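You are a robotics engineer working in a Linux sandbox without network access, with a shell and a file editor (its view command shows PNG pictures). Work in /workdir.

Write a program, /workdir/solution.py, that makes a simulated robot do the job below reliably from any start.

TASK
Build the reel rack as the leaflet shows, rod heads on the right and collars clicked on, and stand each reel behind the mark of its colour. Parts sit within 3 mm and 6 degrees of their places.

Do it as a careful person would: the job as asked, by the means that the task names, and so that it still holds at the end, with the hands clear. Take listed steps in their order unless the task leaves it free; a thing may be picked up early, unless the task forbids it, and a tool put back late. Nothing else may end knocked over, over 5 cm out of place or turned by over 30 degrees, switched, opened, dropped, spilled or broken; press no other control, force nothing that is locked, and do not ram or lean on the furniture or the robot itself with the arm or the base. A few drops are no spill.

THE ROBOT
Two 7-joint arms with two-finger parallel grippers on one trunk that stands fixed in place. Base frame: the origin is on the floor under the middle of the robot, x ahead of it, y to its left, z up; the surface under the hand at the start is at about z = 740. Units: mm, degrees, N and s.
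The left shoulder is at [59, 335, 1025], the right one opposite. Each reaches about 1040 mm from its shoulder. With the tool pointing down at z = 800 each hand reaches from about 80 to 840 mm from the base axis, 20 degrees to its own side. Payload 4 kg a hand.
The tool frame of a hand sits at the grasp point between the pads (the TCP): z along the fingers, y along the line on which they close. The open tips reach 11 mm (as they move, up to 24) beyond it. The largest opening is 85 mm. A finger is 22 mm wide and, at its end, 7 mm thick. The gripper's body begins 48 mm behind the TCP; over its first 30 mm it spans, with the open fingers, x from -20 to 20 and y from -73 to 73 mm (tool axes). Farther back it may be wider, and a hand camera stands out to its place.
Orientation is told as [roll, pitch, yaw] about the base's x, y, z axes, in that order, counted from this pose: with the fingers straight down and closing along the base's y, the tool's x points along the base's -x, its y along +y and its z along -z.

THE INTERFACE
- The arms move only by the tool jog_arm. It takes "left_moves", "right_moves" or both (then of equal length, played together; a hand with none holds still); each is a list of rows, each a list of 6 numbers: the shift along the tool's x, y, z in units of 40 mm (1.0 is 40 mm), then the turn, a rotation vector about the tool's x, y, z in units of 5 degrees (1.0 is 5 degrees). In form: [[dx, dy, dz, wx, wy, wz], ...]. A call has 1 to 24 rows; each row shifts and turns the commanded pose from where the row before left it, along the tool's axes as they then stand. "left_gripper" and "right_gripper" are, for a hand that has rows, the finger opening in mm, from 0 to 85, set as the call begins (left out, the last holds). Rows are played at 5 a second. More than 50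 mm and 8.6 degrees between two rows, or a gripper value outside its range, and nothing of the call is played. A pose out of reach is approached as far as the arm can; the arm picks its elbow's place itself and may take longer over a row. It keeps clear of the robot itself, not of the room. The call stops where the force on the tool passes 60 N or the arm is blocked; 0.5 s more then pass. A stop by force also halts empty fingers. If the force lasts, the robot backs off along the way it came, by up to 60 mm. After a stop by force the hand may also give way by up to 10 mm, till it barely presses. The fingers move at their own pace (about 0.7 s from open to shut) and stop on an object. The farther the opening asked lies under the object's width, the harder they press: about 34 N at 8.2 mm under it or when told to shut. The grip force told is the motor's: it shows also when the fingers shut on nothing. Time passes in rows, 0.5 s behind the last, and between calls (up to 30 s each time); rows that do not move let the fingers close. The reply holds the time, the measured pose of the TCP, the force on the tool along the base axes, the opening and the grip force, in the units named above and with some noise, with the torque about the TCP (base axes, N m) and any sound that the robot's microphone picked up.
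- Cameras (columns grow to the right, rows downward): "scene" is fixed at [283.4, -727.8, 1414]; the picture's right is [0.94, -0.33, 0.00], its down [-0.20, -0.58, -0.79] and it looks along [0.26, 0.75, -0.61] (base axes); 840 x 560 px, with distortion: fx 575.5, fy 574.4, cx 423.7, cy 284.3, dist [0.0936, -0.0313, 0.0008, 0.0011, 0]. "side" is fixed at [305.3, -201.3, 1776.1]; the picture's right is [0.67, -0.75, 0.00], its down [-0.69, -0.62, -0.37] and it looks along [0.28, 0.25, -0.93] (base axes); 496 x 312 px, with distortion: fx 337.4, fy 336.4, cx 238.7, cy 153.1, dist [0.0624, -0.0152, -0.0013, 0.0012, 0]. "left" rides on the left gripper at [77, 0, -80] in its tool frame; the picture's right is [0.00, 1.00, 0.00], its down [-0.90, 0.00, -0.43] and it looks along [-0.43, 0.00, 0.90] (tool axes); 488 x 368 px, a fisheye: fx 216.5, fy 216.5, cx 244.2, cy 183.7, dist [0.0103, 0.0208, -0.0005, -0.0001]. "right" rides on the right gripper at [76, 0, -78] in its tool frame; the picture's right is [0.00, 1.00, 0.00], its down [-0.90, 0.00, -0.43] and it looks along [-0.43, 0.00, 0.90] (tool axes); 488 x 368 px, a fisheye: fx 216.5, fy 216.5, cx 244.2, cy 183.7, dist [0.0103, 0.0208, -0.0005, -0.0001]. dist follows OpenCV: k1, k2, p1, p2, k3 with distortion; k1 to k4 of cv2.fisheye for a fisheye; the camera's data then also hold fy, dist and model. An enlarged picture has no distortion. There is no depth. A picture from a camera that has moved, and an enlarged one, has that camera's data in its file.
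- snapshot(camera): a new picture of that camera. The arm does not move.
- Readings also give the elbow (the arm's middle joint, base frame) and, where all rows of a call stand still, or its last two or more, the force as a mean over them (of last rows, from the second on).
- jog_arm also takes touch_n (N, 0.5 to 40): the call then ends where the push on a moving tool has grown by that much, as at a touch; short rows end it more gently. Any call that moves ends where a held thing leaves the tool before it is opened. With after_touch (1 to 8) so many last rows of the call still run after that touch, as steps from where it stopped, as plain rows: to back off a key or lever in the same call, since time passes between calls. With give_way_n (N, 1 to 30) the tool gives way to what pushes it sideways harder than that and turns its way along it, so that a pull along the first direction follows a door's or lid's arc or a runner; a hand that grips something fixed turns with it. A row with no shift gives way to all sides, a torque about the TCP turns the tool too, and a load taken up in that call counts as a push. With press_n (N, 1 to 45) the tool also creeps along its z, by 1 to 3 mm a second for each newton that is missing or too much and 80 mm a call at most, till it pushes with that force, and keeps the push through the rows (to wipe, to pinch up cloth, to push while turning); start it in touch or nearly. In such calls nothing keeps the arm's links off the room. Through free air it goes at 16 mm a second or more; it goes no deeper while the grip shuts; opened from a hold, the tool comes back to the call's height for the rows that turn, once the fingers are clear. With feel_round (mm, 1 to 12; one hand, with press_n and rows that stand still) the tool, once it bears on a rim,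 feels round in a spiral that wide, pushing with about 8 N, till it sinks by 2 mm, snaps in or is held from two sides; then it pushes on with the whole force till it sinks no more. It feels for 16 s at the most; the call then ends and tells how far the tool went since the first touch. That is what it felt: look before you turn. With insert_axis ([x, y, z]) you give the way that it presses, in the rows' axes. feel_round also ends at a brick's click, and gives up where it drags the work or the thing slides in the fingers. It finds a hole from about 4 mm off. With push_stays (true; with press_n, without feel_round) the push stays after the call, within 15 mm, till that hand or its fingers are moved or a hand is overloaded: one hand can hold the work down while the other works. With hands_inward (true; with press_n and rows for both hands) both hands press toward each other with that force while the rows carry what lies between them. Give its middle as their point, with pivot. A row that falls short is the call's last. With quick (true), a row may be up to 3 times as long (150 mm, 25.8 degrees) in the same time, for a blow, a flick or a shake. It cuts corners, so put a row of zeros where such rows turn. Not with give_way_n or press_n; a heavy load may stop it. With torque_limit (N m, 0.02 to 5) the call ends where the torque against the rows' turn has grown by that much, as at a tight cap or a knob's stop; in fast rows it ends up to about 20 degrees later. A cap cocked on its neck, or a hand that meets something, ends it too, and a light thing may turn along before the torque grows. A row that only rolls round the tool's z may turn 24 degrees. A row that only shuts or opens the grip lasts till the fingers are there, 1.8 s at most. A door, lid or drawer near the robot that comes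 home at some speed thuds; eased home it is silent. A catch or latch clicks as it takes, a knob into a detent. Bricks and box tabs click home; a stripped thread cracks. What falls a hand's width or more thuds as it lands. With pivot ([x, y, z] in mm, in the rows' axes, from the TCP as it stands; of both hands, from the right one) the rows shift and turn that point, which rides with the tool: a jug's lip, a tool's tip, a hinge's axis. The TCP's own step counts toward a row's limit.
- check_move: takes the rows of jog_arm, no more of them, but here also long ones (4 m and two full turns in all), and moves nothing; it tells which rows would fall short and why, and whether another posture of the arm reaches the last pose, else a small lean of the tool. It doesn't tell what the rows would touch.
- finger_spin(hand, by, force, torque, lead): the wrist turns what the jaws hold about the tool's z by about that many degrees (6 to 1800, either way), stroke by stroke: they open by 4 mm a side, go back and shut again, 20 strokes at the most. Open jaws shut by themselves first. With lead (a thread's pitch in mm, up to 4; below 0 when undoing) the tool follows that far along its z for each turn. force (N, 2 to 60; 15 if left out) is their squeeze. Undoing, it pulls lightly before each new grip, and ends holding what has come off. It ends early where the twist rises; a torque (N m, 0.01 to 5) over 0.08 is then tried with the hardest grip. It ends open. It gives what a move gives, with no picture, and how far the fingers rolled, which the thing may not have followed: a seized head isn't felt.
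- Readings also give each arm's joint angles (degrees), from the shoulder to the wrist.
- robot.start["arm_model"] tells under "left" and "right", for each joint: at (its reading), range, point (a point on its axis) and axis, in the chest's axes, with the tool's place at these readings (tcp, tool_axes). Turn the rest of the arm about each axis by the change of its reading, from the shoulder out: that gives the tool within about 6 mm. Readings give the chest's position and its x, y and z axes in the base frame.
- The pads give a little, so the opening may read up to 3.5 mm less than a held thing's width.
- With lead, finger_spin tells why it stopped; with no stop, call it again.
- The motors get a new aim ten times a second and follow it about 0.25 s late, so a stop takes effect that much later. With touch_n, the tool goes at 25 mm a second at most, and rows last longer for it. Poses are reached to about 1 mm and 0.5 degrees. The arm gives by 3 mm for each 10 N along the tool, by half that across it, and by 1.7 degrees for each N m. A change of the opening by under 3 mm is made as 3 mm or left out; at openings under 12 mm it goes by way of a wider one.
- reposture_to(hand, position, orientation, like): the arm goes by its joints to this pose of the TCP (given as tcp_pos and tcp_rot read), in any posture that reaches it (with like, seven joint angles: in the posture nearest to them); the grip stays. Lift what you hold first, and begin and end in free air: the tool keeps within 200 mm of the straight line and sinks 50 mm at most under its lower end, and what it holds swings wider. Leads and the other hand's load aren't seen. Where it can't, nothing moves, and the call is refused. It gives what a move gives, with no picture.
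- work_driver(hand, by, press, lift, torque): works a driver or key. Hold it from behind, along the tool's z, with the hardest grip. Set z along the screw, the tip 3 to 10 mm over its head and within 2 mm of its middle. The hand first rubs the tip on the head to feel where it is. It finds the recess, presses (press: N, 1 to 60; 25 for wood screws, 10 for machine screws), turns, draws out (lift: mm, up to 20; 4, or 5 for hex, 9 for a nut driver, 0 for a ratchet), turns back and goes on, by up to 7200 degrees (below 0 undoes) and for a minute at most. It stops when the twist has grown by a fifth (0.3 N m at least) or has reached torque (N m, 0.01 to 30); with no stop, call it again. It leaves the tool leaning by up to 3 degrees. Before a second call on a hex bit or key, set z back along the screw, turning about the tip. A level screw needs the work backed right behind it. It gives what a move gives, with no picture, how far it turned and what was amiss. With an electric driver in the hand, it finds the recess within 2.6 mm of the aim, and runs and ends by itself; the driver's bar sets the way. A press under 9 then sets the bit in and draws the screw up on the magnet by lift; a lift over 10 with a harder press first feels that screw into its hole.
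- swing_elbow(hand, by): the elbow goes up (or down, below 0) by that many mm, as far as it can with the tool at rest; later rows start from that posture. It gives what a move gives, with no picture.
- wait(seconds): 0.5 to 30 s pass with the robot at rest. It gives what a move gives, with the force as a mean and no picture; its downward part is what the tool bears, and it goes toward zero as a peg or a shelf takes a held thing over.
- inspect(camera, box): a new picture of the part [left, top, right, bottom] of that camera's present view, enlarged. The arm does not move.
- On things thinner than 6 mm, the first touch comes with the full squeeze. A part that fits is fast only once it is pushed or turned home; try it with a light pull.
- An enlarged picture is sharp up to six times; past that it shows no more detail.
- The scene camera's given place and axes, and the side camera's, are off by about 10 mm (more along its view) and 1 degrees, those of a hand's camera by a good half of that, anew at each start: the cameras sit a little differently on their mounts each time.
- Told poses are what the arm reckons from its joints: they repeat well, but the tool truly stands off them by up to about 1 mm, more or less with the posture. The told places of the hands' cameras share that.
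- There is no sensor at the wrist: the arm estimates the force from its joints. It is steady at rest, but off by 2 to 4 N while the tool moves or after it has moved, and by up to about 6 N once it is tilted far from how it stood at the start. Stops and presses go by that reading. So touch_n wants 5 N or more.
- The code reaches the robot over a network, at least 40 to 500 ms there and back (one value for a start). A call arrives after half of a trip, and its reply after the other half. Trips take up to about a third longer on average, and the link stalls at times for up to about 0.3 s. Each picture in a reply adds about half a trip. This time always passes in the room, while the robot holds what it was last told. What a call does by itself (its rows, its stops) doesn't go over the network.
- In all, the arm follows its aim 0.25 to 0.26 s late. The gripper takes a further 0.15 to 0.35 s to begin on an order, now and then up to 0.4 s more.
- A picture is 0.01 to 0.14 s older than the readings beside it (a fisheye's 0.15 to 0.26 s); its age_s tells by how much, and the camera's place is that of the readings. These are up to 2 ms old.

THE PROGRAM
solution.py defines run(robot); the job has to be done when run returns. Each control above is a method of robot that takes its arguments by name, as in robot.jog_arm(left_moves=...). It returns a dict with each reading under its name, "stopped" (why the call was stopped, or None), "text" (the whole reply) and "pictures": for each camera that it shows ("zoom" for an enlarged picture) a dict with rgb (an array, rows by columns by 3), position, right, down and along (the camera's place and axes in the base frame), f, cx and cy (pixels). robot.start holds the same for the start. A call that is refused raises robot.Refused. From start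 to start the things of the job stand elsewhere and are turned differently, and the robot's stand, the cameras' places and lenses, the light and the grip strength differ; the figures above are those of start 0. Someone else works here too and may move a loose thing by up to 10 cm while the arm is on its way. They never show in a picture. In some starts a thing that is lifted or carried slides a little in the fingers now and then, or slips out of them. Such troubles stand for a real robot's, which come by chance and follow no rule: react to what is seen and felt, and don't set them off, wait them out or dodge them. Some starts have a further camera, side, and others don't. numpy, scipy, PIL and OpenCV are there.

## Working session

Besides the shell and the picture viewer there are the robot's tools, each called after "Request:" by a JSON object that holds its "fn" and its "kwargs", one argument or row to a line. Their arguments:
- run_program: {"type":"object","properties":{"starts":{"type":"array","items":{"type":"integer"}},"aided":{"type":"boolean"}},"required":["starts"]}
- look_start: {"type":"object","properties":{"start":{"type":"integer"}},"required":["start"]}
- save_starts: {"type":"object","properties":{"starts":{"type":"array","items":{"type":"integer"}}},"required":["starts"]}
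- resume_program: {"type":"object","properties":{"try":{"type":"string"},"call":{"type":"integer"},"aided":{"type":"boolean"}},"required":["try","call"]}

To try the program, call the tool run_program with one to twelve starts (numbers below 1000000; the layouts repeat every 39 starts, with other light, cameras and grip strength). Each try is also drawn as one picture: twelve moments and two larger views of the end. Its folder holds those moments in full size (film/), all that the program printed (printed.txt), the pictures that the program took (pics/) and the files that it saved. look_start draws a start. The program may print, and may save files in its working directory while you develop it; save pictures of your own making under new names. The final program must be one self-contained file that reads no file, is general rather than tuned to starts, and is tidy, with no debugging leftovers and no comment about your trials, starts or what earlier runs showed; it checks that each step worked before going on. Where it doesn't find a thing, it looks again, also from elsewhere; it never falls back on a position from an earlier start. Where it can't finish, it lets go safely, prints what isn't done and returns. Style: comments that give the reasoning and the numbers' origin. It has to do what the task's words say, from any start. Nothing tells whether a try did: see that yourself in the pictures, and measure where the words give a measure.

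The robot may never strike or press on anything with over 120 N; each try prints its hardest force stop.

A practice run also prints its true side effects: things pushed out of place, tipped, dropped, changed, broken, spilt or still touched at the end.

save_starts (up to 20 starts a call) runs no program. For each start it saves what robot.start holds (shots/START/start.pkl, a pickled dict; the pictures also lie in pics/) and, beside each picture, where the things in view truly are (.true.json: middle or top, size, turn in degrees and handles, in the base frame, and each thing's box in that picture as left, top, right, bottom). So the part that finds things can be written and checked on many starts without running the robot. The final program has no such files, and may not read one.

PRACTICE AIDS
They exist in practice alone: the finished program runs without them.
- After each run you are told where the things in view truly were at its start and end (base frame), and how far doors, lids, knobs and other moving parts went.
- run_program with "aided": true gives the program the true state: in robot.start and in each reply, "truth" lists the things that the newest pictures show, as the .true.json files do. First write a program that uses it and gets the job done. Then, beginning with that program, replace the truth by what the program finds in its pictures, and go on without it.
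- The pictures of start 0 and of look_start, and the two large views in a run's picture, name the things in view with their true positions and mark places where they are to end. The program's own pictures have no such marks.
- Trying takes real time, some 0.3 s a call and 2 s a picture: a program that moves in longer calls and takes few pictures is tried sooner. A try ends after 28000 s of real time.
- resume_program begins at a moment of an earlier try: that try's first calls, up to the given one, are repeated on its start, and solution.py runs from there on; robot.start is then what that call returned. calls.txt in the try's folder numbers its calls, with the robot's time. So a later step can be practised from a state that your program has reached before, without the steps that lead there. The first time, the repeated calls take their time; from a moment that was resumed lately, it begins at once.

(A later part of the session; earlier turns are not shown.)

```bash
cd /workdir && cat src/40_fit.py src/50_detect.py
```

```text
# ----------------------------------------------------------------------------
# Pictures, and fitting shapes to their edges
# ----------------------------------------------------------------------------

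CLEAR_EDGE = 0.02  # a fall of tone per pixel that stands out of the grain; the table's brightness is 1
ARM_ERROR = np.array([0.6, 0.6, 0.6, 0.07, 0.07, 0.07])  # how far a tool truly stands off its told pose
CLIPPED = 250      # a pixel so bright has lost its colour
EDGE_SIGMA = 1.0   # pixels; fits leave 0.25, but neighbouring samples err alike
HUES = {"red": (2, 11), "orange": (22, 9), "yellow": (44, 13), "green": (128, 30), "blue": (220, 25)}  # middle, half width


def colour_cast(rgb):
    """The table's colour in a hand camera's wide picture, whose upper half is mostly table."""
    pixels = rgb[:len(rgb) // 2].reshape(-1, 3).astype(float)
    pixels = pixels[(pixels.mean(1) > 0.5 * np.percentile(pixels.mean(1), 75)) & (pixels.max(1) < CLIPPED)]
    return np.median(pixels / pixels.mean(1, keepdims=True), 0)


def against_table(rgb, cast):
    """The picture in units of the table's colour. The exposure changes from picture to picture;
    the table is told from the white parts by being a tenth bluer."""
    rgb = cv2.GaussianBlur(rgb.astype(np.float32), (0, 0), 0.8) / cast.astype(np.float32)
    coarse = cv2.resize(rgb, None, fx=1 / 8, fy=1 / 8, interpolation=cv2.INTER_AREA).reshape(-1, 3)
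    light = coarse.mean(1)
    table = (np.ptp(coarse, axis=1) < 0.04 * light) & (light > 0.4 * np.percentile(light, 95))
    return rgb / np.float32(np.percentile(light[table], 60) if table.mean() > 0.04 else 150.0)


def tone_of(rgb, name):
    """A picture in which the named kind of surface is higher than what lies round it."""
    red, green, blue = np.moveaxis(rgb, 2, 0)
    light = (red + green + blue) / 3
    return {"light": lambda: light, "dark": lambda: -light, "grey": lambda: -light, "gleam": lambda: 2 * light,
            "orange": lambda: red - blue, "red": lambda: red - green, "yellow": lambda: (red + green) / 2 - blue,
            "green": lambda: green - red, "blue": lambda: blue - red}[name]()


def mask_of(rgb, glare, name):
    """Where the picture shows the named kind of surface. In glare, a hue is less certain."""
    hue, saturation, value = np.moveaxis(cv2.cvtColor(rgb, cv2.COLOR_RGB2HSV), 2, 0)
    if name in HUES:
        middle, half_width = HUES[name]
        return (np.abs(wrap(hue - middle)) < half_width * (1 + glare)) & (saturation > 0.25) & (value > 0.17)
    return {"dark": value < 0.55,
            "grey": (value > 0.25) & (value < 0.88) & (saturation < 0.1),
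            "gleam": (value > 0.35) & (saturation < 0.25),
            "table": (value > 0.55) & (value < 1.22) & (saturation < 0.045)}[name]


class Link:
    """A pose that a fit may change. Sigma (mm and degrees, along its own axes) tells how far
    its first value is trusted; without sigma it is fixed."""

    def __init__(self, T, sigma=None):
        self.T, self.first = T.copy(), T.copy()
        self.sigma = None if sigma is None else np.asarray(sigma, float)


class Body:
    """A shape whose pose is the product of a chain of links."""

    def __init__(self, shape, *chain):
        self.shape, self.chain = shape, chain

    @property
    def T(self):
        T = np.eye(4)
        for link in self.chain:
            T = T @ link.T
        return T

    @property
    def points(self):
        return apply(self.T, self.shape.skin)

    @property
    def middle(self):
        return apply(self.T, (self.shape.skin.min(0) + self.shape.skin.max(0)) / 2)

    def motions(self, points):
        """For each free link, how the points move per mm and degree of it."""
        T = np.eye(4)
        for link in self.chain:
            T = T @ link.T
            if link.sigma is not None:
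                axes = np.broadcast_to(T[:3, :3].T, (len(points), 3, 3))
                swing = np.cross(axes, (points - T[:3, 3])[:, None]) * np.pi / 180
                yield link, np.concatenate([axes, swing], 1)


class View(Body):
    """An enlarged picture (a pinhole camera: x right, y down, z ahead) and what hides parts of it."""

    def __init__(self, picture, cast, chain, hands):
        super().__init__(None, *chain)
        self.rgb = against_table(picture["rgb"], cast)
        self.glare = picture["rgb"].max(2) >= CLIPPED
        self.glare &= self.glare.mean() > 0.25  # more than the white things make up: the table itself is overexposed
        self.f, self.centre = picture["f"], np.array([picture["cx"], picture["cy"]])
        self.size = np.array(self.rgb.shape[1::-1])
        self.hands, self.screens = list(hands), list(hands)
        self.tone = functools.cache(functools.partial(tone_of, self.rgb))
        self.mask = functools.cache(functools.partial(mask_of, self.rgb, self.glare))

    def loosened(self, sigma):
        """A copy whose place a fit may change by about sigma."""
        view = copy.copy(self)
        view.chain = Link(self.chain[0].T, sigma), *self.chain[1:]
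        return view

    def project(self, points):
        p = apply(inv(self.T), points)
        return self.centre + self.f * p[..., :2] / np.maximum(p[..., 2:], 1e-3)

    def covers(self, pixels, margin=0.0):
        return ((pixels >= margin) & (pixels <= self.size - 1 - margin)).all(-1)

    def hidden(self, points, of):
        """Which points of a body's outline don't show: behind something, or before its own kind."""
        hidden, eye = np.zeros(len(points), bool), self.T[:3, 3]
        for body in self.screens:
            if body is not of:
                back = inv(body.T)
                ends = eye + 3 * (points - eye) if body.shape is of.shape else points
                hidden |= body.shape.hides(apply(back, ends), apply(back, eye), 0.7)
        return hidden

    def silhouette(self, bodies, margin):
        """A mask of the bodies, grown by the margin."""
        mask = np.zeros(self.size[::-1], np.uint8)
        for body in bodies:
            for _, corners in body.shape.solids:
                corners = (apply(body.T, corners)[:, None] + margin * np.r_[np.eye(3), -np.eye(3)]).reshape(-1, 3)
                corners = corners[apply(inv(self.T), corners)[:, 2] > 10]
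                if len(corners):
                    cv2.fillConvexPoly(mask, cv2.convexHull(self.project(corners).astype(np.int32)), 1)
        return mask

    def mapped(self, image, first, counts, cell):
        """The image's values on a level grid: so many cells along x and y, from the place of the first."""
        lens = np.array([[self.f, 0, self.centre[0] - 0.5], [0, self.f, self.centre[1] - 0.5], [0, 0, 1]])
        to_picture = lens @ inv(self.T)[:3] @ np.array([[*cell * Y, 0], [*cell * X, 0], [*first, 1]]).T
        return cv2.warpPerspective(image.astype(np.float32), to_picture, (int(counts[1]), int(counts[0])),
                                   flags=cv2.INTER_LINEAR | cv2.WARP_INVERSE_MAP)


def sample(image, pixels):
    """Bilinear values at pixels[..., (column, row)]. Pixel centres lie at half numbers."""
    flat = np.asarray(pixels, float).reshape(-1, 2) - 0.5
    values = ndimage.map_coordinates(image, flat.T[::-1], order=1, mode="nearest")
    return values.reshape(np.shape(pixels)[:-1])


def visible_edges(view, body):
    """Places, picture positions, outward picture normals and tones of the edge samples in view."""
    shape, T = body.shape, body.T
    s, eye = shape.samples, apply(inv(T), view.T[:3, 3])
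    seen = shape.facing(eye)
    seen[seen] = ~shape.hides(s[seen, :3], eye, -0.15) | (shape.tones[seen] == "gleam")
    seen[seen] = ~view.hidden(apply(T, s[seen, :3]), body)
    s, tones = s[seen], shape.tones[seen]
    points = apply(T, s[:, :3])
    pixels = view.project(points)
    along = view.project(apply(T, s[:, :3] + 0.1 * s[:, 3:6])) - pixels
    out = view.project(apply(T, s[:, :3] + 0.1 * s[:, 6:9])) - pixels
    normals = unit(along[:, ::-1] * [1, -1])
    normals *= np.sign((normals * out).sum(1))[:, None]
    keep = view.covers(pixels, 4)
    return points[keep], pixels[keep], normals[keep], tones[keep]


def match_edges(view, body, reach):
    """Looks for each visible edge within reach (mm) across it. Gives the samples' places, the
    rates (pixels per mm) at which they cross their edge, the misses (pixels), how clear each
    edge is (0 to 1), and the pixels per mm there."""
    points, pixels, normals, tones = visible_edges(view, body)
    p = apply(inv(view.T), points)
    scale = view.f / p[:, 2]
    rates = np.c_[normals, -(normals * p[:, :2]).sum(1) / p[:, 2]] * scale[:, None] @ view.T[:3, :3].T
    span = np.maximum(reach * scale, 2.5)[:, None]
    steps = np.arange(-np.ceil(span.max(initial=3)) - 2, np.ceil(span.max(initial=3)) + 2.1, 0.5)
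    spots = pixels[:, None] + steps[:, None] * normals[:, None]
    profile = np.zeros((len(points), len(steps)))
    for name in set(tones):
        mine = tones == name
        for side in (-1.5, 0, 1.5):  # three parallel profiles average the grain away
            profile[mine] += sample(view.tone(name), spots[mine] + side * normals[mine, None, ::-1] * [1, -1]) / 3
    fall = -ndimage.gaussian_filter1d(profile, 1.5, axis=1, order=1, mode="nearest") * 2
    fall = np.where(tones[:, None] == "grey", np.abs(fall), fall)  # grey lies before black as well as white
    peaks = (fall >= np.roll(fall, 1, 1)) & (fall > np.roll(fall, -1, 1)) & (np.abs(steps) <= span)
    merit = np.where(peaks, fall * (1 - 0.6 * (steps / span) ** 2), 0)
    rows, best = np.arange(len(points)), merit.argmax(1).clip(1, len(steps) - 2)
    before, top, after = (fall[rows, best + k] for k in (-1, 0, 1))
    misses = steps[best] + 0.25 * (before - after) / np.minimum(before - 2 * top + after, -1e-9)
    clear = np.where(merit.max(1, initial=0) > 0, np.clip(top / CLEAR_EDGE - 0.25, 0, 1), 0)
    return points, rates, np.where(clear > 0, misses, 0), clear, scale


def fit(pairs, reaches=(6, 4, 2.5, 1.5, 1, 0.6)):
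    """Moves all free links of the (view, body) pairs till the bodies' edges lie on the pictures'.
    Gives, for each pair, the share of its visible edge samples that were found in place."""
    links = list({id(link): link for pair in pairs for body in pair for link in body.chain
                  if link.sigma is not None}.values())
    index = {id(link): slice(6 * i, 6 * i + 6) for i, link in enumerate(links)}
    stiffness = np.concatenate([link.sigma for link in links]) ** -2.0
    for reach in reaches:
        rows = []
        for view, body in pairs:
            points, rates, misses, clear, scale = match_edges(view, body, reach)
            J = np.zeros((len(points), 6 * len(links)))
            for sign, mover in ((1, body), (-1, view)):
                for link, motion in mover.motions(points):
                    J[:, index[id(link)]] += sign * np.einsum("nij,nj->ni", motion, rates)
            rows.append((J, misses, clear, np.maximum(reach * scale, 2.5)))
        J, misses, clear, span = (np.concatenate(part) for part in zip(*rows))
        drift = np.concatenate([twist(inv(link.first) @ link.T) for link in links])
        step = np.zeros(len(drift))
        for width in (1.0, 0.6, 0.4, 0.3):  # ever narrower Cauchy weights shed the false matches
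            weights = clear / (1 + ((misses - J @ step) / (0.6 * width * span)) ** 2) ** 2 / EDGE_SIGMA ** 2
            step = np.linalg.solve(J.T * weights @ J + np.diag(stiffness), J.T @ (weights * misses) - stiffness * drift)
        for link in links:
            link.T = link.T @ from_twist(step[index[id(link)]])
    return [agreement(view, body) for view, body in pairs]


def agreement(view, body, tolerance=0.5):
    """The share of the body's visible edge samples with a clear edge within the tolerance (mm) or 1.5 pixels."""
    _, _, misses, clear, scale = match_edges(view, body, 2 * tolerance)
    found = (clear > 0.2) & (np.abs(misses) < np.maximum(tolerance * scale, 1.5))
    return found.sum() / max(len(found), 12)


# ----------------------------------------------------------------------------
# Finding parts on the table
# ----------------------------------------------------------------------------

# For each kind: a point that shows its colour from any side, and the tones to look for.
LOOKS = {"base": ((BAYS[0], MARK_Y, PLATE_TOP), COLOURS), "divider": ((0, 0, 31), ("dark",)),
         "rod": ((-10, 0, 0), ("orange", "gleam")), "collar": ((0, 0, 0), ("orange",)), "guide": ((0, 0, 10), ("grey",)),
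         **{colour: ((9.2, 0, 50), (colour,)) for colour in COLOURS}}


class Lie:
    """One way in which a part can lie: turned so, with its lowest point so high above the table. It looks the
    same after a yaw of 'period', and has to be turned over 'steps' times before it can go into the rack."""

    def __init__(self, kind, axes=np.eye(3), height=0.0, period=360, steps=0):
        self.kind, self.period, self.steps = kind, period, steps
        self.T = pose(Z * (height - (SHAPES[kind].skin @ axes[2]).min()), axes)
        self.anchor, self.tones = apply(self.T, LOOKS[kind][0]), LOOKS[kind][1]

    def propped(self):
        """The ways in which it can lie much like this on or against something."""
        tilts = [np.eye(3)] + [turn(turn(Z, yaw) @ X, 22) for yaw in range(0, 360, 60)]
        return [Lie(self.kind, tilt @ self.T[:3, :3], height, 360, self.steps) for tilt in tilts for height in (0, 18)]


# How parts lie on the bare table, in the order of their steps.
LIES = {
    "base": [Lie("base", height=3)],
    "divider": [Lie("divider", period=180), Lie("divider", turn(X, 90), steps=1), Lie("divider", turn(Y, 90), steps=2)],
    "rod": [Lie("rod", turn(Y, 1.45))],  # on its head and its tip
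    "collar": [Lie("collar", period=180), Lie("collar", turn(Y, 90), period=60, steps=1)],
    "guide": [Lie("guide", period=180), Lie("guide", turn(X, 90), steps=1)],
    **{colour: [Lie(colour), Lie(colour, turn(Y, -90), steps=1)] for colour in COLOURS}}

# How they are laid out at first: the rods on a rest, and the reels in a tote.
AS_DELIVERED = {**{kind: lies[0] for kind, lies in LIES.items()}, "rod": Lie("rod", height=ROD_REST_Z - HEAD_RADIUS),
                **{colour: Lie(colour, height=TOTE_FLOOR) for colour in COLOURS}}

ON_TABLE = [10, 10, 0.4, 0.1, 0.1, 8]  # the freedom of a part whose lie is known
FALLEN = [10, 10, 10, 10, 10, 10]
WORK_AREA = np.array([[270, -620], [900, 620]])  # the table within the arms' reach

# The share of its outline that a part shows at least, in wide and in close pictures. A rod's gleam is faint.
FAR_MERIT = {"base": 0.55, "divider": 0.55, "rod": 0.4, "collar": 0.6, "guide": 0.65, **dict.fromkeys(COLOURS, 0.45)}
CLOSE_MERIT = {"base": 0.6, "divider": 0.55, "rod": 0.28, "collar": 0.8, "guide": 0.65, **dict.fromkeys(COLOURS, 0.5)}


class Part(Body):
    """A part that rests on the table: the first link is its place and yaw, the second how it lies."""

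    def __init__(self, lie, T, sigma=ON_TABLE):
        super().__init__(SHAPES[lie.kind], Link(T, sigma), Link(lie.T))
        self.kind, self.lie, self.merit = lie.kind, lie, 0.0

    def rest_at(self, T):
        self.chain[0].first = self.chain[0].T = level((*T[:2, 3], TABLE), heading(T[:3, 0]))

    def as_it_lies(self):
        """The same part, with its tilt and height made its lie."""
        lie = Lie(self.kind, self.T[:3, :3], self.points[:, 2].min() - TABLE, 360, self.lie.steps)
        part = Part(lie, self.T @ inv(lie.T))
        part.merit = self.merit
        return part


def usual_lies(kind):
    return list(dict.fromkeys([AS_DELIVERED[kind]] + LIES[kind]))


def guesses(view, lie, area, count):
    """The likeliest places of a part that lies so. Its outline is tried at every yaw on every spot of
    its colour, in a map of the picture at the anchor's height with cells of 1 mm."""
    shape, eye, height = SHAPES[lie.kind], view.T[:3, 3], TABLE + lie.anchor[2]
    wanted = np.isin(shape.tones, lie.tones)
    extent = np.linalg.norm(apply(lie.T, shape.samples[wanted, :3]) - lie.anchor, axis=1).max()
    yaws = np.arange(0, lie.period, min(15.0, np.degrees(4 / extent)))  # the far end moves by 4 mm a step
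    poses = np.array([level((0, 0, 0), yaw) @ pose(-lie.anchor) @ lie.T for yaw in yaws])
    rim, area = int(extent + 60), np.asarray(area, int)
    corner = area[0] - rim
    cells = (*corner, height), area[1] + rim - corner, 1
    masks, tones = (np.array([cv2.GaussianBlur(view.mapped(image(tone), *cells), (0, 0), 1.0) for tone in lie.tones])
                    for image in (view.mask, view.tone))
    masks *= 1 - view.mapped(view.silhouette([body for body in view.screens if body.shape is not SHAPES["base"]], 2.0), *cells)
    layer = np.array([lie.tones.index(tone) if tone in lie.tones else 0 for tone in shape.tones])
    seeds = np.argwhere(masks[0, rim:-rim:3, rim:-rim:3] > 0.2) * 3 + rim
    tiles, found = seeds // 48 @ [1000, 1], []
    for tile in np.unique(tiles):  # within a tile, the outline looks much the same
        spots = seeds[tiles == tile]
        near_eye = eye - (*corner + spots.mean(0), height)
        seen = shape.facing(np.einsum("nij,ni->nj", poses[:, :3, :3], near_eye - poses[:, :3, 3])) & wanted
        evenly = (np.arange(40) / 40 * seen.sum(1)[:, None]).astype(int)
        chosen = np.take_along_axis(np.argsort(~seen, 1, kind="stable"), evenly, 1)
        s = shape.samples[chosen]
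        rays = [np.einsum("nij,nkj->nki", poses[:, :3, :3], s[..., :3] + 0.1 * way) + poses[:, None, :3, 3] - near_eye
                for way in (0, s[..., 3:6], s[..., 6:9])]
        at, along, out = (near_eye[:2] - ray[..., :2] * near_eye[2] / np.minimum(ray[..., 2:], -1) for ray in rays)
        normals = unit((along - at)[..., ::-1] * [1, -1])
        normals *= np.sign((normals * (out - at)).sum(-1))[..., None]
        stride = [masks.shape[2], 1]
        inner, outer = ((spots @ stride)[:, None, None] + layer[chosen] * masks[0].size
                        + np.round(at + offset * normals).clip(-rim, rim - 1).astype(int) @ stride for offset in (-1.5, 2.5))
        contrast = np.clip((tones.take(inner) - tones.take(outer)) / 0.15, -0.3, 1)
        score = (masks.take(inner) * (0.3 + contrast)).mean(2)
        found += [(row.max(), *spot, yaws[row.argmax()]) for row, spot in zip(score, spots)]
    places, taken = [], []
    for score, i, j, yaw in sorted(found, reverse=True)[:40 * count]:
        if len(places) < count and score > 0.3 and all(np.hypot(i - k, j - m) > 10 for k, m in taken):
            taken.append((i, j))
            places.append(level([*corner + (i, j), TABLE], yaw) @ pose([*-lie.anchor[:2], 0]))
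    return places


def in_sight(view, body):
    """The share of the body's outline that is in the picture and not hidden."""
    facing = body.shape.facing(apply(inv(body.T), view.T[:3, 3]))
    points = apply(body.T, body.shape.samples[facing, :3])
    return np.mean(view.covers(view.project(points), 4) & ~view.hidden(points, body))


def gleaming(view, rod):
    """The share of the shaft in view that is a bright streak between darker flanks. Without it, any orange knob
    passes for a rod's head, and the grain or a white edge for its gleam."""
    axis = apply(rod.T, np.outer(np.arange(10, ROD_LENGTH - 10, 4), X))
    axis = axis[view.covers(view.project(axis), 4) & ~view.hidden(axis, rod)]
    across = unit(np.cross(rod.T[:3, 0], view.T[:3, 3] - rod.T[:3, 3]))
    light = sample(view.tone("light"), view.project(axis + np.arange(-6, 6.1, 0.5)[:, None, None] * across))
    return np.sum((light[6:-6] - np.maximum(light[:-12], light[12:])).max(0) > 0.03) / max(len(axis), 10)


def refine(part, views, reaches=(4, 3, 2, 1.2, 0.8)):
    """Fits the part to the pictures that show it, which may disagree by a few mm. Its merit is the share of its
    outline that was found, and less if too little is in sight. The full rack hides three quarters of its base."""
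    enough = 0.25 if part.kind == "base" and any(isinstance(body, Fitted) for body in views[0].screens) else 0.67
    shares = np.array([in_sight(view, part) for view in views])
    views, shares = list(itertools.compress(views, shares > 0.45 * enough)), shares[shares > 0.45 * enough]
    if len(views) > 1:
        views = [view.loosened(2 * ARM_ERROR) for view in views]
    agreements = fit([(view, part) for view in views], reaches) if views else []
    if part.kind == "rod":
        agreements = [found * gleaming(view, part) for found, view in zip(agreements, views)]
    part.merit = np.dot(agreements, shares) / max(shares.sum(), enough)
    return part


def find(lies, views, area, count, earlier, close=False):
    """The parts that the pictures show in these lies, best first. In doubt, a part still lies as it did earlier.
    A collar's outline is nearly round: to get its yaw from close pictures, it is fitted from four turns."""
    turns = (0, 45, 90, 135) if close and lies[0].kind == "collar" else (0,)
    kept = [refine(Part(part.lie, part.chain[0].T), views) for part in earlier if len(turns) == 1]
    found = [refine(Part(lie, T @ level((0, 0, 0), yaw)), views)
             for view in views for lie in lies for T in guesses(view, lie, area, count) for yaw in turns]
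    return distinct(kept + found, kept)


def find_base(views, area):
    """The base in the picture that shows it best, while the cameras' places are still unknown, most of all in depth."""
    lie = AS_DELIVERED["base"]
    starts = [(view, shifted(T, depth * unit(apply(T, (0, MARK_Y, PLATE_TOP)) - view.T[:3, 3])))
              for view in views for T in guesses(view, lie, area, 2) for depth in (-12, 0, 12)]
    found = [refine(Part(lie, T, [10, 10, 10, 0.7, 0.7, 8]), [view], (8, 6, 4, 3, 2, 1.2, 0.8)) for view, T in starts]
    return max((base for base in found if base.merit > FAR_MERIT["base"]), key=lambda base: base.merit, default=None)


def find_fallen(kind, views, area):
    """The parts of a kind that close pictures from two sides show, however they lie, best first.
    The pictures tell a height only to some 3 mm, so a usual lie that fits about as well is taken for the true one."""
    tried = [refine(Part(lie, T, FALLEN), [view], (8, 5, 3, 1.5))
             for view in views for stable in LIES[kind] for lie in stable.propped() for T in guesses(view, lie, area, 2)]
    usual = [part for lie in usual_lies(kind) for part in find([lie], views, area, 2, [], close=True)]
    likely = sorted(tried, key=lambda part: -part.merit)[:20] + [Part(part.lie, part.chain[0].T, FALLEN) for part in usual]
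    found = distinct([refine(part, views, (9, 6, 4, 2.5, 1.5, 0.8)).as_it_lies() for part in likely])
    return [max((plain for plain in usual if np.linalg.norm(plain.middle - part.middle) < 6 and plain.merit > part.merit - 0.06),
                key=lambda plain: plain.merit, default=part) for part in found]


def distinct(parts, favoured=()):
    """The parts that don't stand in the place of a better one, best first."""
    kept = []
    for part in sorted(parts, key=lambda part: -part.merit - 0.06 * (part in favoured)):
        if not any(overlap(part, other) for other in kept):
            kept.append(part)
    return kept


def overlap(a, b, margin=0.0):
    """Whether one body reaches into the other, grown by the margin."""
    return any(p.shape.contains(apply(inv(p.T) @ q.T, q.shape.skin), margin).any() for p, q in ((a, b), (b, a)))


def seam_depth(view, T):
    """How much darker than the face round it a close picture shows the seam of a collar at T, on its clearest face."""
    corners, eye = ring(0, COLLAR_RADIUS, n=6), apply(inv(T), view.T[:3, 3])
    faces = np.array([np.linspace(a, b, 20)[4:-4] for a, b in zip(corners, np.roll(corners, -1, 0))
                      if unit(a + b) @ unit(eye * [0, 1, 1]) > 0.4])
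    lines = faces + np.outer(COLLAR_SEAM + np.linspace(-1.5, 1.5, 31), X)[:, None, None]
    light = sample(view.tone("light"), view.project(apply(T, lines))).mean(2)
    return (((light[:-10] + light[10:]) / 2 - light[5:-5]) / light.mean(0)).max()


def locate_shaft(views, T):
    """The pose of a rod that is held near T, and how clearly the worse picture shows it. Steel has a faint outline,
    but a strong gleam where it mirrors the ceiling. In the pads the rod can sink or tip, and hardly swerve."""
    along, up = T[:3, 0], unit(Z - T[2, 0] * T[:3, 0])
    ways, shares = np.array([np.cross(up, along), up]), np.linspace(0.3, 0.95, 26)[:, None]
    lights = [np.where(view.silhouette(view.screens, 0.0), 1.0, view.tone("light")) for view in views]
    best = np.zeros(4)  # the head's and the tip's shift, each to the side and upward
    for spans, counts in (((0, 10, 5, 30), (1, 7, 15, 87)), ((3, 4, 1.4, 1.4), (7, 9, 9, 9)), ((1, 1, 0.4, 0.4), (5, 5, 7, 7))):
        trials = best + grid(*(np.linspace(-span, span, n) for span, n in zip(spans, counts))).reshape(-1, 4)
        head, tip = T[:3, 3] + trials[:, :2] @ ways, T[:3, 3] + ROD_LENGTH * along + trials[:, 2:] @ ways
        axes, scores = head[:, None] + shares * (tip - head)[:, None], []
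        for view, light in zip(views, lights):
            across = unit(np.cross(along, view.T[:3, 3] - T[:3, 3]))
            gleam = ROD_RADIUS * unit(np.cross(across, along) + up) @ across
            comb = ((gleam, 1), (gleam - 2, -0.5), (gleam + 2, -0.5), (-4.6, 1), (-3.4, -1), (3.4, -1), (4.6, 1))
            scores.append(sum(weight * sample(light, view.project(axes + offset * across)).mean(1) for offset, weight in comb))
        winner = np.argmax(sum(scores) - 0.001 * (trials[:, :2] ** 2).sum(1))  # in doubt, the head has stayed
        best = trials[winner]
    swing = Rotation.align_vectors(tip[winner] - head[winner], along)[0].as_matrix()
    return pose(head[winner], swing @ T[:3, :3]), min(score[winner] for score in scores)
```

```bash
cd /workdir && cat src/55_table.py src/60_hand.py; cat dev/t57.py; cat dev/build.sh
```

```text
# ----------------------------------------------------------------------------
# What else stands on the table
# ----------------------------------------------------------------------------

MAP_CORNER, MAP_SIZE, MAP_CELL = np.array([200, -720]), np.array([840, 1440]), 4
LOW_CLUTTER = 30.0   # the tote and the rods' rest are no higher
LEAFLET_SLOPE = 2.3  # the leaflets lean back by 25 degrees or more


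class Survey:
    """What some wide pictures show of the table."""

    def __init__(self, views):
        self.views = views
        self.cells = grid(*(np.arange(0, size, MAP_CELL) + low + MAP_CELL / 2
                            for low, size in zip(MAP_CORNER, MAP_SIZE)), [TABLE])[:, :, 0]
        bare = self.highest(lambda view: view.mask("table") * (1 - view.silhouette(view.hands, 2.0))) > 0.9
        other = self.highest(lambda view: ~(view.mask("table") | view.glare) * (1 - view.silhouette(view.hands, 2.0))) > 0.1
        bare |= ~other & (self.highest(lambda view: view.glare) > 0)  # glare is table, unless a picture knows better
        patches, _ = ndimage.label(ndimage.binary_opening(bare, np.ones((2, 2))))
        self.bare = patches == np.bincount(patches[patches > 0], minlength=1).argmax()

    def highest(self, image_of):
        """For each cell, the highest value that the views' images have there."""
        return np.max([view.mapped(image_of(view), self.cells[0, 0], self.cells.shape, MAP_CELL) for view in self.views], 0)

    def parts(self, lies, count, earlier, known):
        """The best parts in these lies. Drawings on a leaflet lie far from bare table, the tote's walls
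        close to a reel, and a rod's head looks like a collar."""
        depth, parts = ndimage.distance_transform_edt(~self.bare) * MAP_CELL, []
        for part in find(lies, self.views, WORK_AREA, 2 * count + 8, earlier):
            cell = ((part.middle[:2] - MAP_CORNER) // MAP_CELL).astype(int).clip(0, np.array(depth.shape) - 1)
            if (part.merit > FAR_MERIT[part.kind] and (part.kind in COLOURS or depth[tuple(cell)] < 45)
                    and not any(overlap(part, other, 6 if other.kind in COLOURS + ("rod",) else -2) for other in known)):
                parts.append(part)
        return parts[:count + 8 * (lies[0].kind == "collar")]  # another kit's pulleys may pass for collars

    def clutter(self, parts, tote):
        """A height map of what is neither bare table nor a part: low at its rim, rising inward like a leaflet.
        The tote, given by the places where reels stood, is low all over."""
        behind_part = self.highest(lambda view: view.silhouette(parts, 4.0)) > 0
        shown = self.highest(lambda view: ~view.glare * (1 - view.silhouette(parts + view.hands, 4.0))) > 0.99
        clutter = ndimage.binary_opening(~self.bare & (shown | ~behind_part), np.ones((2, 2)))
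        shade = Relief(np.zeros(MAP_SIZE, np.float32), [part for part in parts if part.kind in ("base", "divider", "guide")], 25)
        clutter = ndimage.binary_propagation(clutter & (shade.top[::MAP_CELL, ::MAP_CELL] == 0), mask=clutter)  # no mere shadows
        tall = clutter & (self.cells[..., 0] > WORK_AREA[0, 0] + 100)
        for place in tote:
            tall &= np.linalg.norm(self.cells[..., :2] - place[:2], axis=-1) > 70
        rise = LEAFLET_SLOPE * MAP_CELL * ndimage.distance_transform_edt(tall)
        top = TABLE + clutter * np.maximum(LOW_CLUTTER, np.minimum(rise, 300))
        return top.repeat(MAP_CELL, 0).repeat(MAP_CELL, 1).astype(np.float32)


class Relief:
    """The height of the clutter and of some bodies, in cells of 1 mm, widened by a margin."""

    def __init__(self, clutter, bodies, margin):
        top = np.zeros_like(clutter)
        solids = [apply(body.T, corners) for body in bodies for _, corners in body.shape.solids]
        for corners in sorted(solids, key=lambda corners: corners[:, 2].max()):
            outline = ((corners[:, :2] - MAP_CORNER - 0.5)[:, ::-1] * 16).astype(np.int32)
            cv2.fillConvexPoly(top, cv2.convexHull(outline), corners[:, 2].max(), shift=4)
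        self.top = cv2.dilate(np.maximum(top, clutter), np.ones((2 * margin + 1,) * 2, np.uint8))

    def clearance(self, points):
        """For each set of points, how far the lowest is above what lies under it."""
        cells = (points[..., :2] - MAP_CORNER).astype(int).clip(0, MAP_SIZE - 1)
        return (points[..., 2] - self.top[cells[..., 0], cells[..., 1]]).min(-1)


# ----------------------------------------------------------------------------
# Moving the hands and taking pictures
# ----------------------------------------------------------------------------

ROW_SHIFT, ROW_TURN, MAX_ROWS = 40.0, 5.0, 24  # the units and the limit of jog_arm's rows
FAST, CARRY, SLOW = 45.0, 16.0, 5.0            # mm a row: empty, loaded, and near things
TURN_STEP = 8.0                                # degrees a row; 8.6 are allowed
UPPER_ARM, FOREARM, WRIST_BEHIND_TCP = 421.0, 314.0, 310.0  # from the arm's model
WRIST_REACH = 712.0                            # keeps off the stretched arm
WRIST_LEAST_X = 171.0                          # ahead of the shoulder: keeps the wrist off the trunk
SEAM = 25.0                                    # how far to keep from the ends of the last joint's turn


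class Setback(Exception):
    """A step did not go as planned and has to be looked at again."""


def camera_pose(picture):
    axes = np.column_stack([picture[key] for key in ("right", "down", "along")])
    return pose(picture["position"], Rotation.from_matrix(axes).as_matrix())


def lean_and_yaw(T):
    """A tool's axes as a yaw of the upright tool, followed by a lean (a rotation vector)."""
    lean = Rotation.align_vectors(T[:3, 2], -Z)[0]
    return lean.as_rotvec(degrees=True), heading(-lean.inv().apply(T[:3, 0]))


class Hand:
    sigma = None  # as a link in a chain, a hand is where its readings say

    def __init__(self, rig, name):
        self.rig, self.name = rig, name
        self.side = 1 if name == "left" else -1
        self.offset = np.zeros(3)  # how far the tool truly stands off its told place
        start = rig.reading
        self.shoulder = np.add(start["chest position"], start["arm_model"][name]["point"][1])
        self.lens = start["pictures"][name]
        self.cast = colour_cast(self.lens["rgb"])
        self.told_mount = inv(self.T) @ camera_pose(self.lens)
        self.mount = Link(self.told_mount)
        self.aim = self.T  # the commanded pose: rows count from it, and the robot doesn't tell it

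    def read(self, key):
        return np.array(self.rig.reading[f"{self.name}_{key}"], float)

    @property
    def T(self):
        return pose(self.read("tcp_pos") + self.offset, Rotation.from_euler("xyz", self.read("tcp_rot"), True).as_matrix() @ POINT_DOWN)

    @property
    def gap(self):
        return float(self.read("finger_gap"))

    @property
    def pinching(self):
        return bool(self.gap > 3 and self.read("grasp_force") > 5)

    def to_wrist(self, T):
        return T[:3, 3] - WRIST_BEHIND_TCP * T[:3, 2] - self.shoulder

    def stretch(self, T):
        return np.linalg.norm(self.to_wrist(T))

    def winding(self, T):
        """The tool's yaw from the arm's own direction. With the elbow up, the last joint's range
        covers 5 to 355 degrees of it: the camera can't be swung through the shoulder's side."""
        return (lean_and_yaw(T)[1] - heading(T[:3, 3] - self.shoulder)) % 360

    def can_take(self, T, slack=0):
        """Whether the arm takes the pose with its elbow up, its limits widened by the slack (mm and degrees).
        Far leaned, the wrist has to stay bent downward."""
        line, stretch, lean = self.to_wrist(T), self.stretch(T), angle_between(T[:3, 2], -Z)
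        if max(stretch - WRIST_REACH, WRIST_LEAST_X - line[0], lean - 56, abs(self.winding(T) - 180) - 180 + SEAM) > slack:
            return False
        if lean < 36 + slack:
            return True
        dip = np.degrees(np.arccos((stretch ** 2 + FOREARM ** 2 - UPPER_ARM ** 2) / (2 * stretch * FOREARM)))
        forearm = turn(np.cross(Z, line), dip) @ line
        return np.cross(forearm, T[:3, 2]) @ np.cross(Z, line) > 0 and 25 < angle_between(forearm, T[:3, 2]) < 105

    def within_reach(self, T, pivot):
        """T leaned about the pivot, wrist toward the shoulder, just as far as the reach needs."""
        axis = np.cross(Z, self.shoulder - pivot)
        for angle in range(0, 46, 3):
            leaned = pose(pivot, turn(axis, angle)) @ pose(-np.asarray(pivot)) @ T
            if self.stretch(leaned) <= WRIST_REACH:
                break
        return leaned

    def path(self, goals, step, rows=1):
        """One pose a row through the goals, so many rows to each at least, the wrist turning the way its range allows."""
        poses, here = [], self.aim
        by_joint = 180 - self.side * self.read("joint angles")[6]
        winding = by_joint + wrap(self.winding(here) - by_joint)
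        for goal in goals:
            (lean0, yaw0), (lean1, yaw1) = lean_and_yaw(here), lean_and_yaw(goal)
            swing = wrap(heading(goal[:3, 3] - self.shoulder) - heading(here[:3, 3] - self.shoulder))
            spin = wrap(yaw1 - yaw0)
            if abs(spin) > 5 or abs(swing) > 5:
                spin = self.winding(goal) - winding + swing
            winding += spin - swing
            shift = goal[:3, 3] - here[:3, 3]
            angle = np.hypot(spin, np.linalg.norm(lean1 - lean0)) * 1.04
            n = int(max(rows, np.ceil(np.linalg.norm(shift) / step), np.ceil(angle / min(TURN_STEP, step))))
            if len(poses) > 1 and step > 2 * SLOW:
                poses.append(here)  # a still row, so that the lagging arm doesn't cut the corner
            for s in np.arange(1, n + 1) / n:
                lean = Rotation.from_rotvec(lean0 + s * (lean1 - lean0), degrees=True).as_matrix()
                poses.append(pose(here[:3, 3] + s * shift, lean @ turn(Z, yaw0 + s * spin) @ POINT_DOWN))
            here = goal
        return poses

    def move(self, *goals, step=FAST, grip=None, rest=0, **options):
        """Goes through the goals and rests for so many rows. Tells whether a touch ended the move."""
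        poses = self.path(goals, step)
        poses += [poses[-1] if poses else self.aim] * rest
        return self.rig.play({self: poses}, {self: grip}, **options)

    def set_grip(self, gap):
        self.move(grip=gap, rest=1)  # a lone still row lasts till the fingers are there

    def raise_elbow(self):
        """Each turn of the wrist leaves the elbow farther to one side, in the end in the other arm's way."""
        if abs(unit(np.cross(Z, self.to_wrist(self.T))) @ (self.read("elbow") - self.shoulder)) > 70:
            self.rig.call("swing_elbow", hand=self.name, by=200)
            self.resync()

    @property
    def twisted(self):
        """Whether the shoulder, the upper arm or the wrist is turned half round. Then a joint soon meets its end."""
        angles = self.read("joint angles")
        return min(angles[1], angles[5]) < 0 or abs(angles[2]) > 110

    def untwist(self):
        """Takes the same pose with the elbow up and the joints near the middle of their ranges."""
        like = [0, 15, 0, 100, 0, 70, self.side * (180 - self.winding(self.T))]
        self.rig.call("reposture_to", hand=self.name, position=self.read("tcp_pos").tolist(),
                      orientation=self.read("tcp_rot").tolist(), like=like)
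        self.resync()

    def resync(self, share=1.0):
        """Takes the measured pose for the commanded one; the joints' friction makes it only so good."""
        self.aim = self.aim @ from_twist(share * twist(inv(self.aim) @ self.T))

    def settle(self, goal, point=(0, 0, 0), tolerance=0.35):
        """Goes to the goal, and makes up for friction till a point in the tool's axes is close to it."""
        self.move(goal, step=2 * SLOW, rest=1)
        for _ in range(3):
            if np.linalg.norm(apply(self.T, point) - apply(goal, point), axis=-1).max() < tolerance:
                break
            self.resync(0.7)
            self.move(goal, rest=1)

    def body(self, T=None, gap=None):
        return Body(make_hand(round(self.gap if gap is None else gap)), Link(self.T if T is None else T))

    def photograph(self, points, margin=10.0):
        """An enlarged picture of these points and the margin round them."""
        seen = apply(inv(self.T @ self.mount.T), points).reshape(-1, 3)
        seen = seen[:, None] + margin * np.array([X, -X, Y, -Y])
        flat = (seen[..., :2] / np.maximum(seen[..., 2:], 1.0)).reshape(-1, 2).clip(-1.3, 1.3)
        corners = grid(*np.c_[flat.min(0), flat.max(0)])
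        lens = self.lens
        K = np.array([[lens["f"], 0, lens["cx"]], [0, lens["fy"], lens["cy"]], [0, 0, 1]])
        pixels = cv2.fisheye.distortPoints(corners, K, np.asarray(lens["dist"], float))
        # inspect gives the square round the box's undistorted corners, so the inner box is enough.
        low = np.array([pixels[0, :, 0].max(), pixels[:, 0, 1].max()])
        high = np.array([pixels[1, :, 0].min(), pixels[:, 1, 1].min()])
        size = np.array(lens["rgb"].shape[1::-1])
        low = np.clip(low, 0, size - 30)
        high = np.clip(high, low + 30, size)
        picture = self.rig.call("inspect", camera=self.name, box=[int(v) for v in (*low, *np.ceil(high))])["pictures"]["zoom"]
        tool = Link(shifted(camera_pose(picture) @ inv(self.told_mount), self.offset))
        fingers = make_hand(round(self.gap) - 3 * self.pinching, camera=False)  # the pads mirror what they hold
        return View(picture, self.cast, [tool, self.mount], [Body(fingers, tool), self.rig.other(self).body()])


class Rig:
    """Both hands and the robot's latest reading."""

    def __init__(self, robot):
        self.robot, self.reading = robot, robot.start
        self.hands = self.left, self.right = Hand(self, "left"), Hand(self, "right")

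    def other(self, hand):
        return self.right if hand is self.left else self.left

    def call(self, control, **arguments):
        try:
            reply = getattr(self.robot, control)(**arguments)
        except self.robot.Refused as refusal:
            raise Setback(f"{control} was refused: {refusal}") from refusal
        if "left_tcp_pos" in reply:
            self.reading = reply
        return reply

    def play(self, paths, grips=None, pressing=False, **options):
        """Plays the hands' paths together. Tells whether a touch ended them; any other stop is a setback."""
        count = max(len(poses) for poses in paths.values())
        paths = {hand: [hand.aim] + poses + [(poses or [hand.aim])[-1]] * (count - len(poses))
                 for hand, poses in paths.items()}
        for first in range(0, count, MAX_ROWS):
            arguments = dict(options)
            for hand, poses in paths.items():
                part = poses[first:first + MAX_ROWS + 1]
                steps = np.array([twist(inv(a) @ b) for a, b in zip(part, part[1:])])
                arguments[f"{hand.name}_moves"] = (steps / np.repeat([ROW_SHIFT, ROW_TURN], 3)).round(5).tolist()
                if grips and grips.get(hand) is not None:
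                    arguments[f"{hand.name}_gripper"] = float(np.clip(grips[hand], 0, 85))
                hand.aim = part[-1]
            stopped = self.call("jog_arm", **arguments)["stopped"]
            if stopped:
                touched = "feel_round" in options or "touch_n" in options and "as much as was asked" in stopped
                for hand, poses in paths.items():
                    hand.aim = nearest_on(poses[first:first + MAX_ROWS + 1], hand.T) if touched else hand.T
                if touched:
                    return True
                raise Setback(stopped)
        for hand in paths:
            shift, angle = apart(hand.aim, hand.T)
            if not pressing:
                hand.resync(1.0 if shift > 2.5 or angle > 1.0 else 0.3)
                if shift > 12 or angle > 5:
                    raise Setback(f"the {hand.name} hand fell {shift:.0f} mm and {angle:.0f} degrees short")
        return False

    def move_both(self, left, right, step=FAST, grips=None, rest=0, **options):
        paths = {self.left: self.left.path(left, step), self.right: self.right.path(right, step)}
        longest = max(paths.values(), key=len)
        longest += longest[-1:] * rest
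        return self.play(paths, grips, **options)


def nearest_on(poses, T):
    """The pose on a path that lies nearest to T: after a touch, the commanded pose is there."""
    best = []
    for a, b in zip(poses, poses[1:]):
        way = b[:3, 3] - a[:3, 3]
        s = np.clip((T[:3, 3] - a[:3, 3]) @ way / max(way @ way, 1e-9), 0, 1)
        best.append(a @ from_twist(s * twist(inv(a) @ b)))
    return min(best, key=lambda P: np.linalg.norm(P[:3, 3] - T[:3, 3]))
exec(open('tcast.py').read().split("if __name__")[0])
run='022_start41'
S=[one(f) for f in sorted(glob.glob(f'/workdir/runs/{run}/v/*.pkl'))[:4]]
job=state(run,1)
V=[view_of(d,getattr(job.rig,d['hand']).mount) for d in S[:4]]
for v in V: v.screens=v.hands+[job.rack]
T=Survey(V)
for p in find([AS_DELIVERED['divider']],V,WORK_AREA,18,[]):
    depth=ndimage.distance_transform_edt(~T.bare)*MAP_CELL; cell=((p.middle[:2]-MAP_CORNER)//MAP_CELL).astype(int).clip(0,np.array(depth.shape)-1)
    print(p.middle,'%.0f'%heading(p.T[:3,0]),'%.2f'%p.merit,depth[tuple(cell)])
for v in V: print([(apply(G,(0,0,0))[:2].round().tolist(),round(heading(G[:3,0]))) for G in guesses(v,AS_DELIVERED['divider'],WORK_AREA,18)])
print([(p.kind,p.middle.round().tolist(),round(p.merit,2)) for p in job.loose])
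#!/bin/bash
# build.sh [extra dev files...]: no argument gives the final file
cd /workdir
if [ $# -eq 0 ]; then cat src/*.py | grep -vE '^\s*(LOG|DRAW|SAVE)\(' > solution.py; else cat src/*.py dev/hooks.py "$@" > solution.py; fi
python3 -m py_compile solution.py && wc -l solution.py
```

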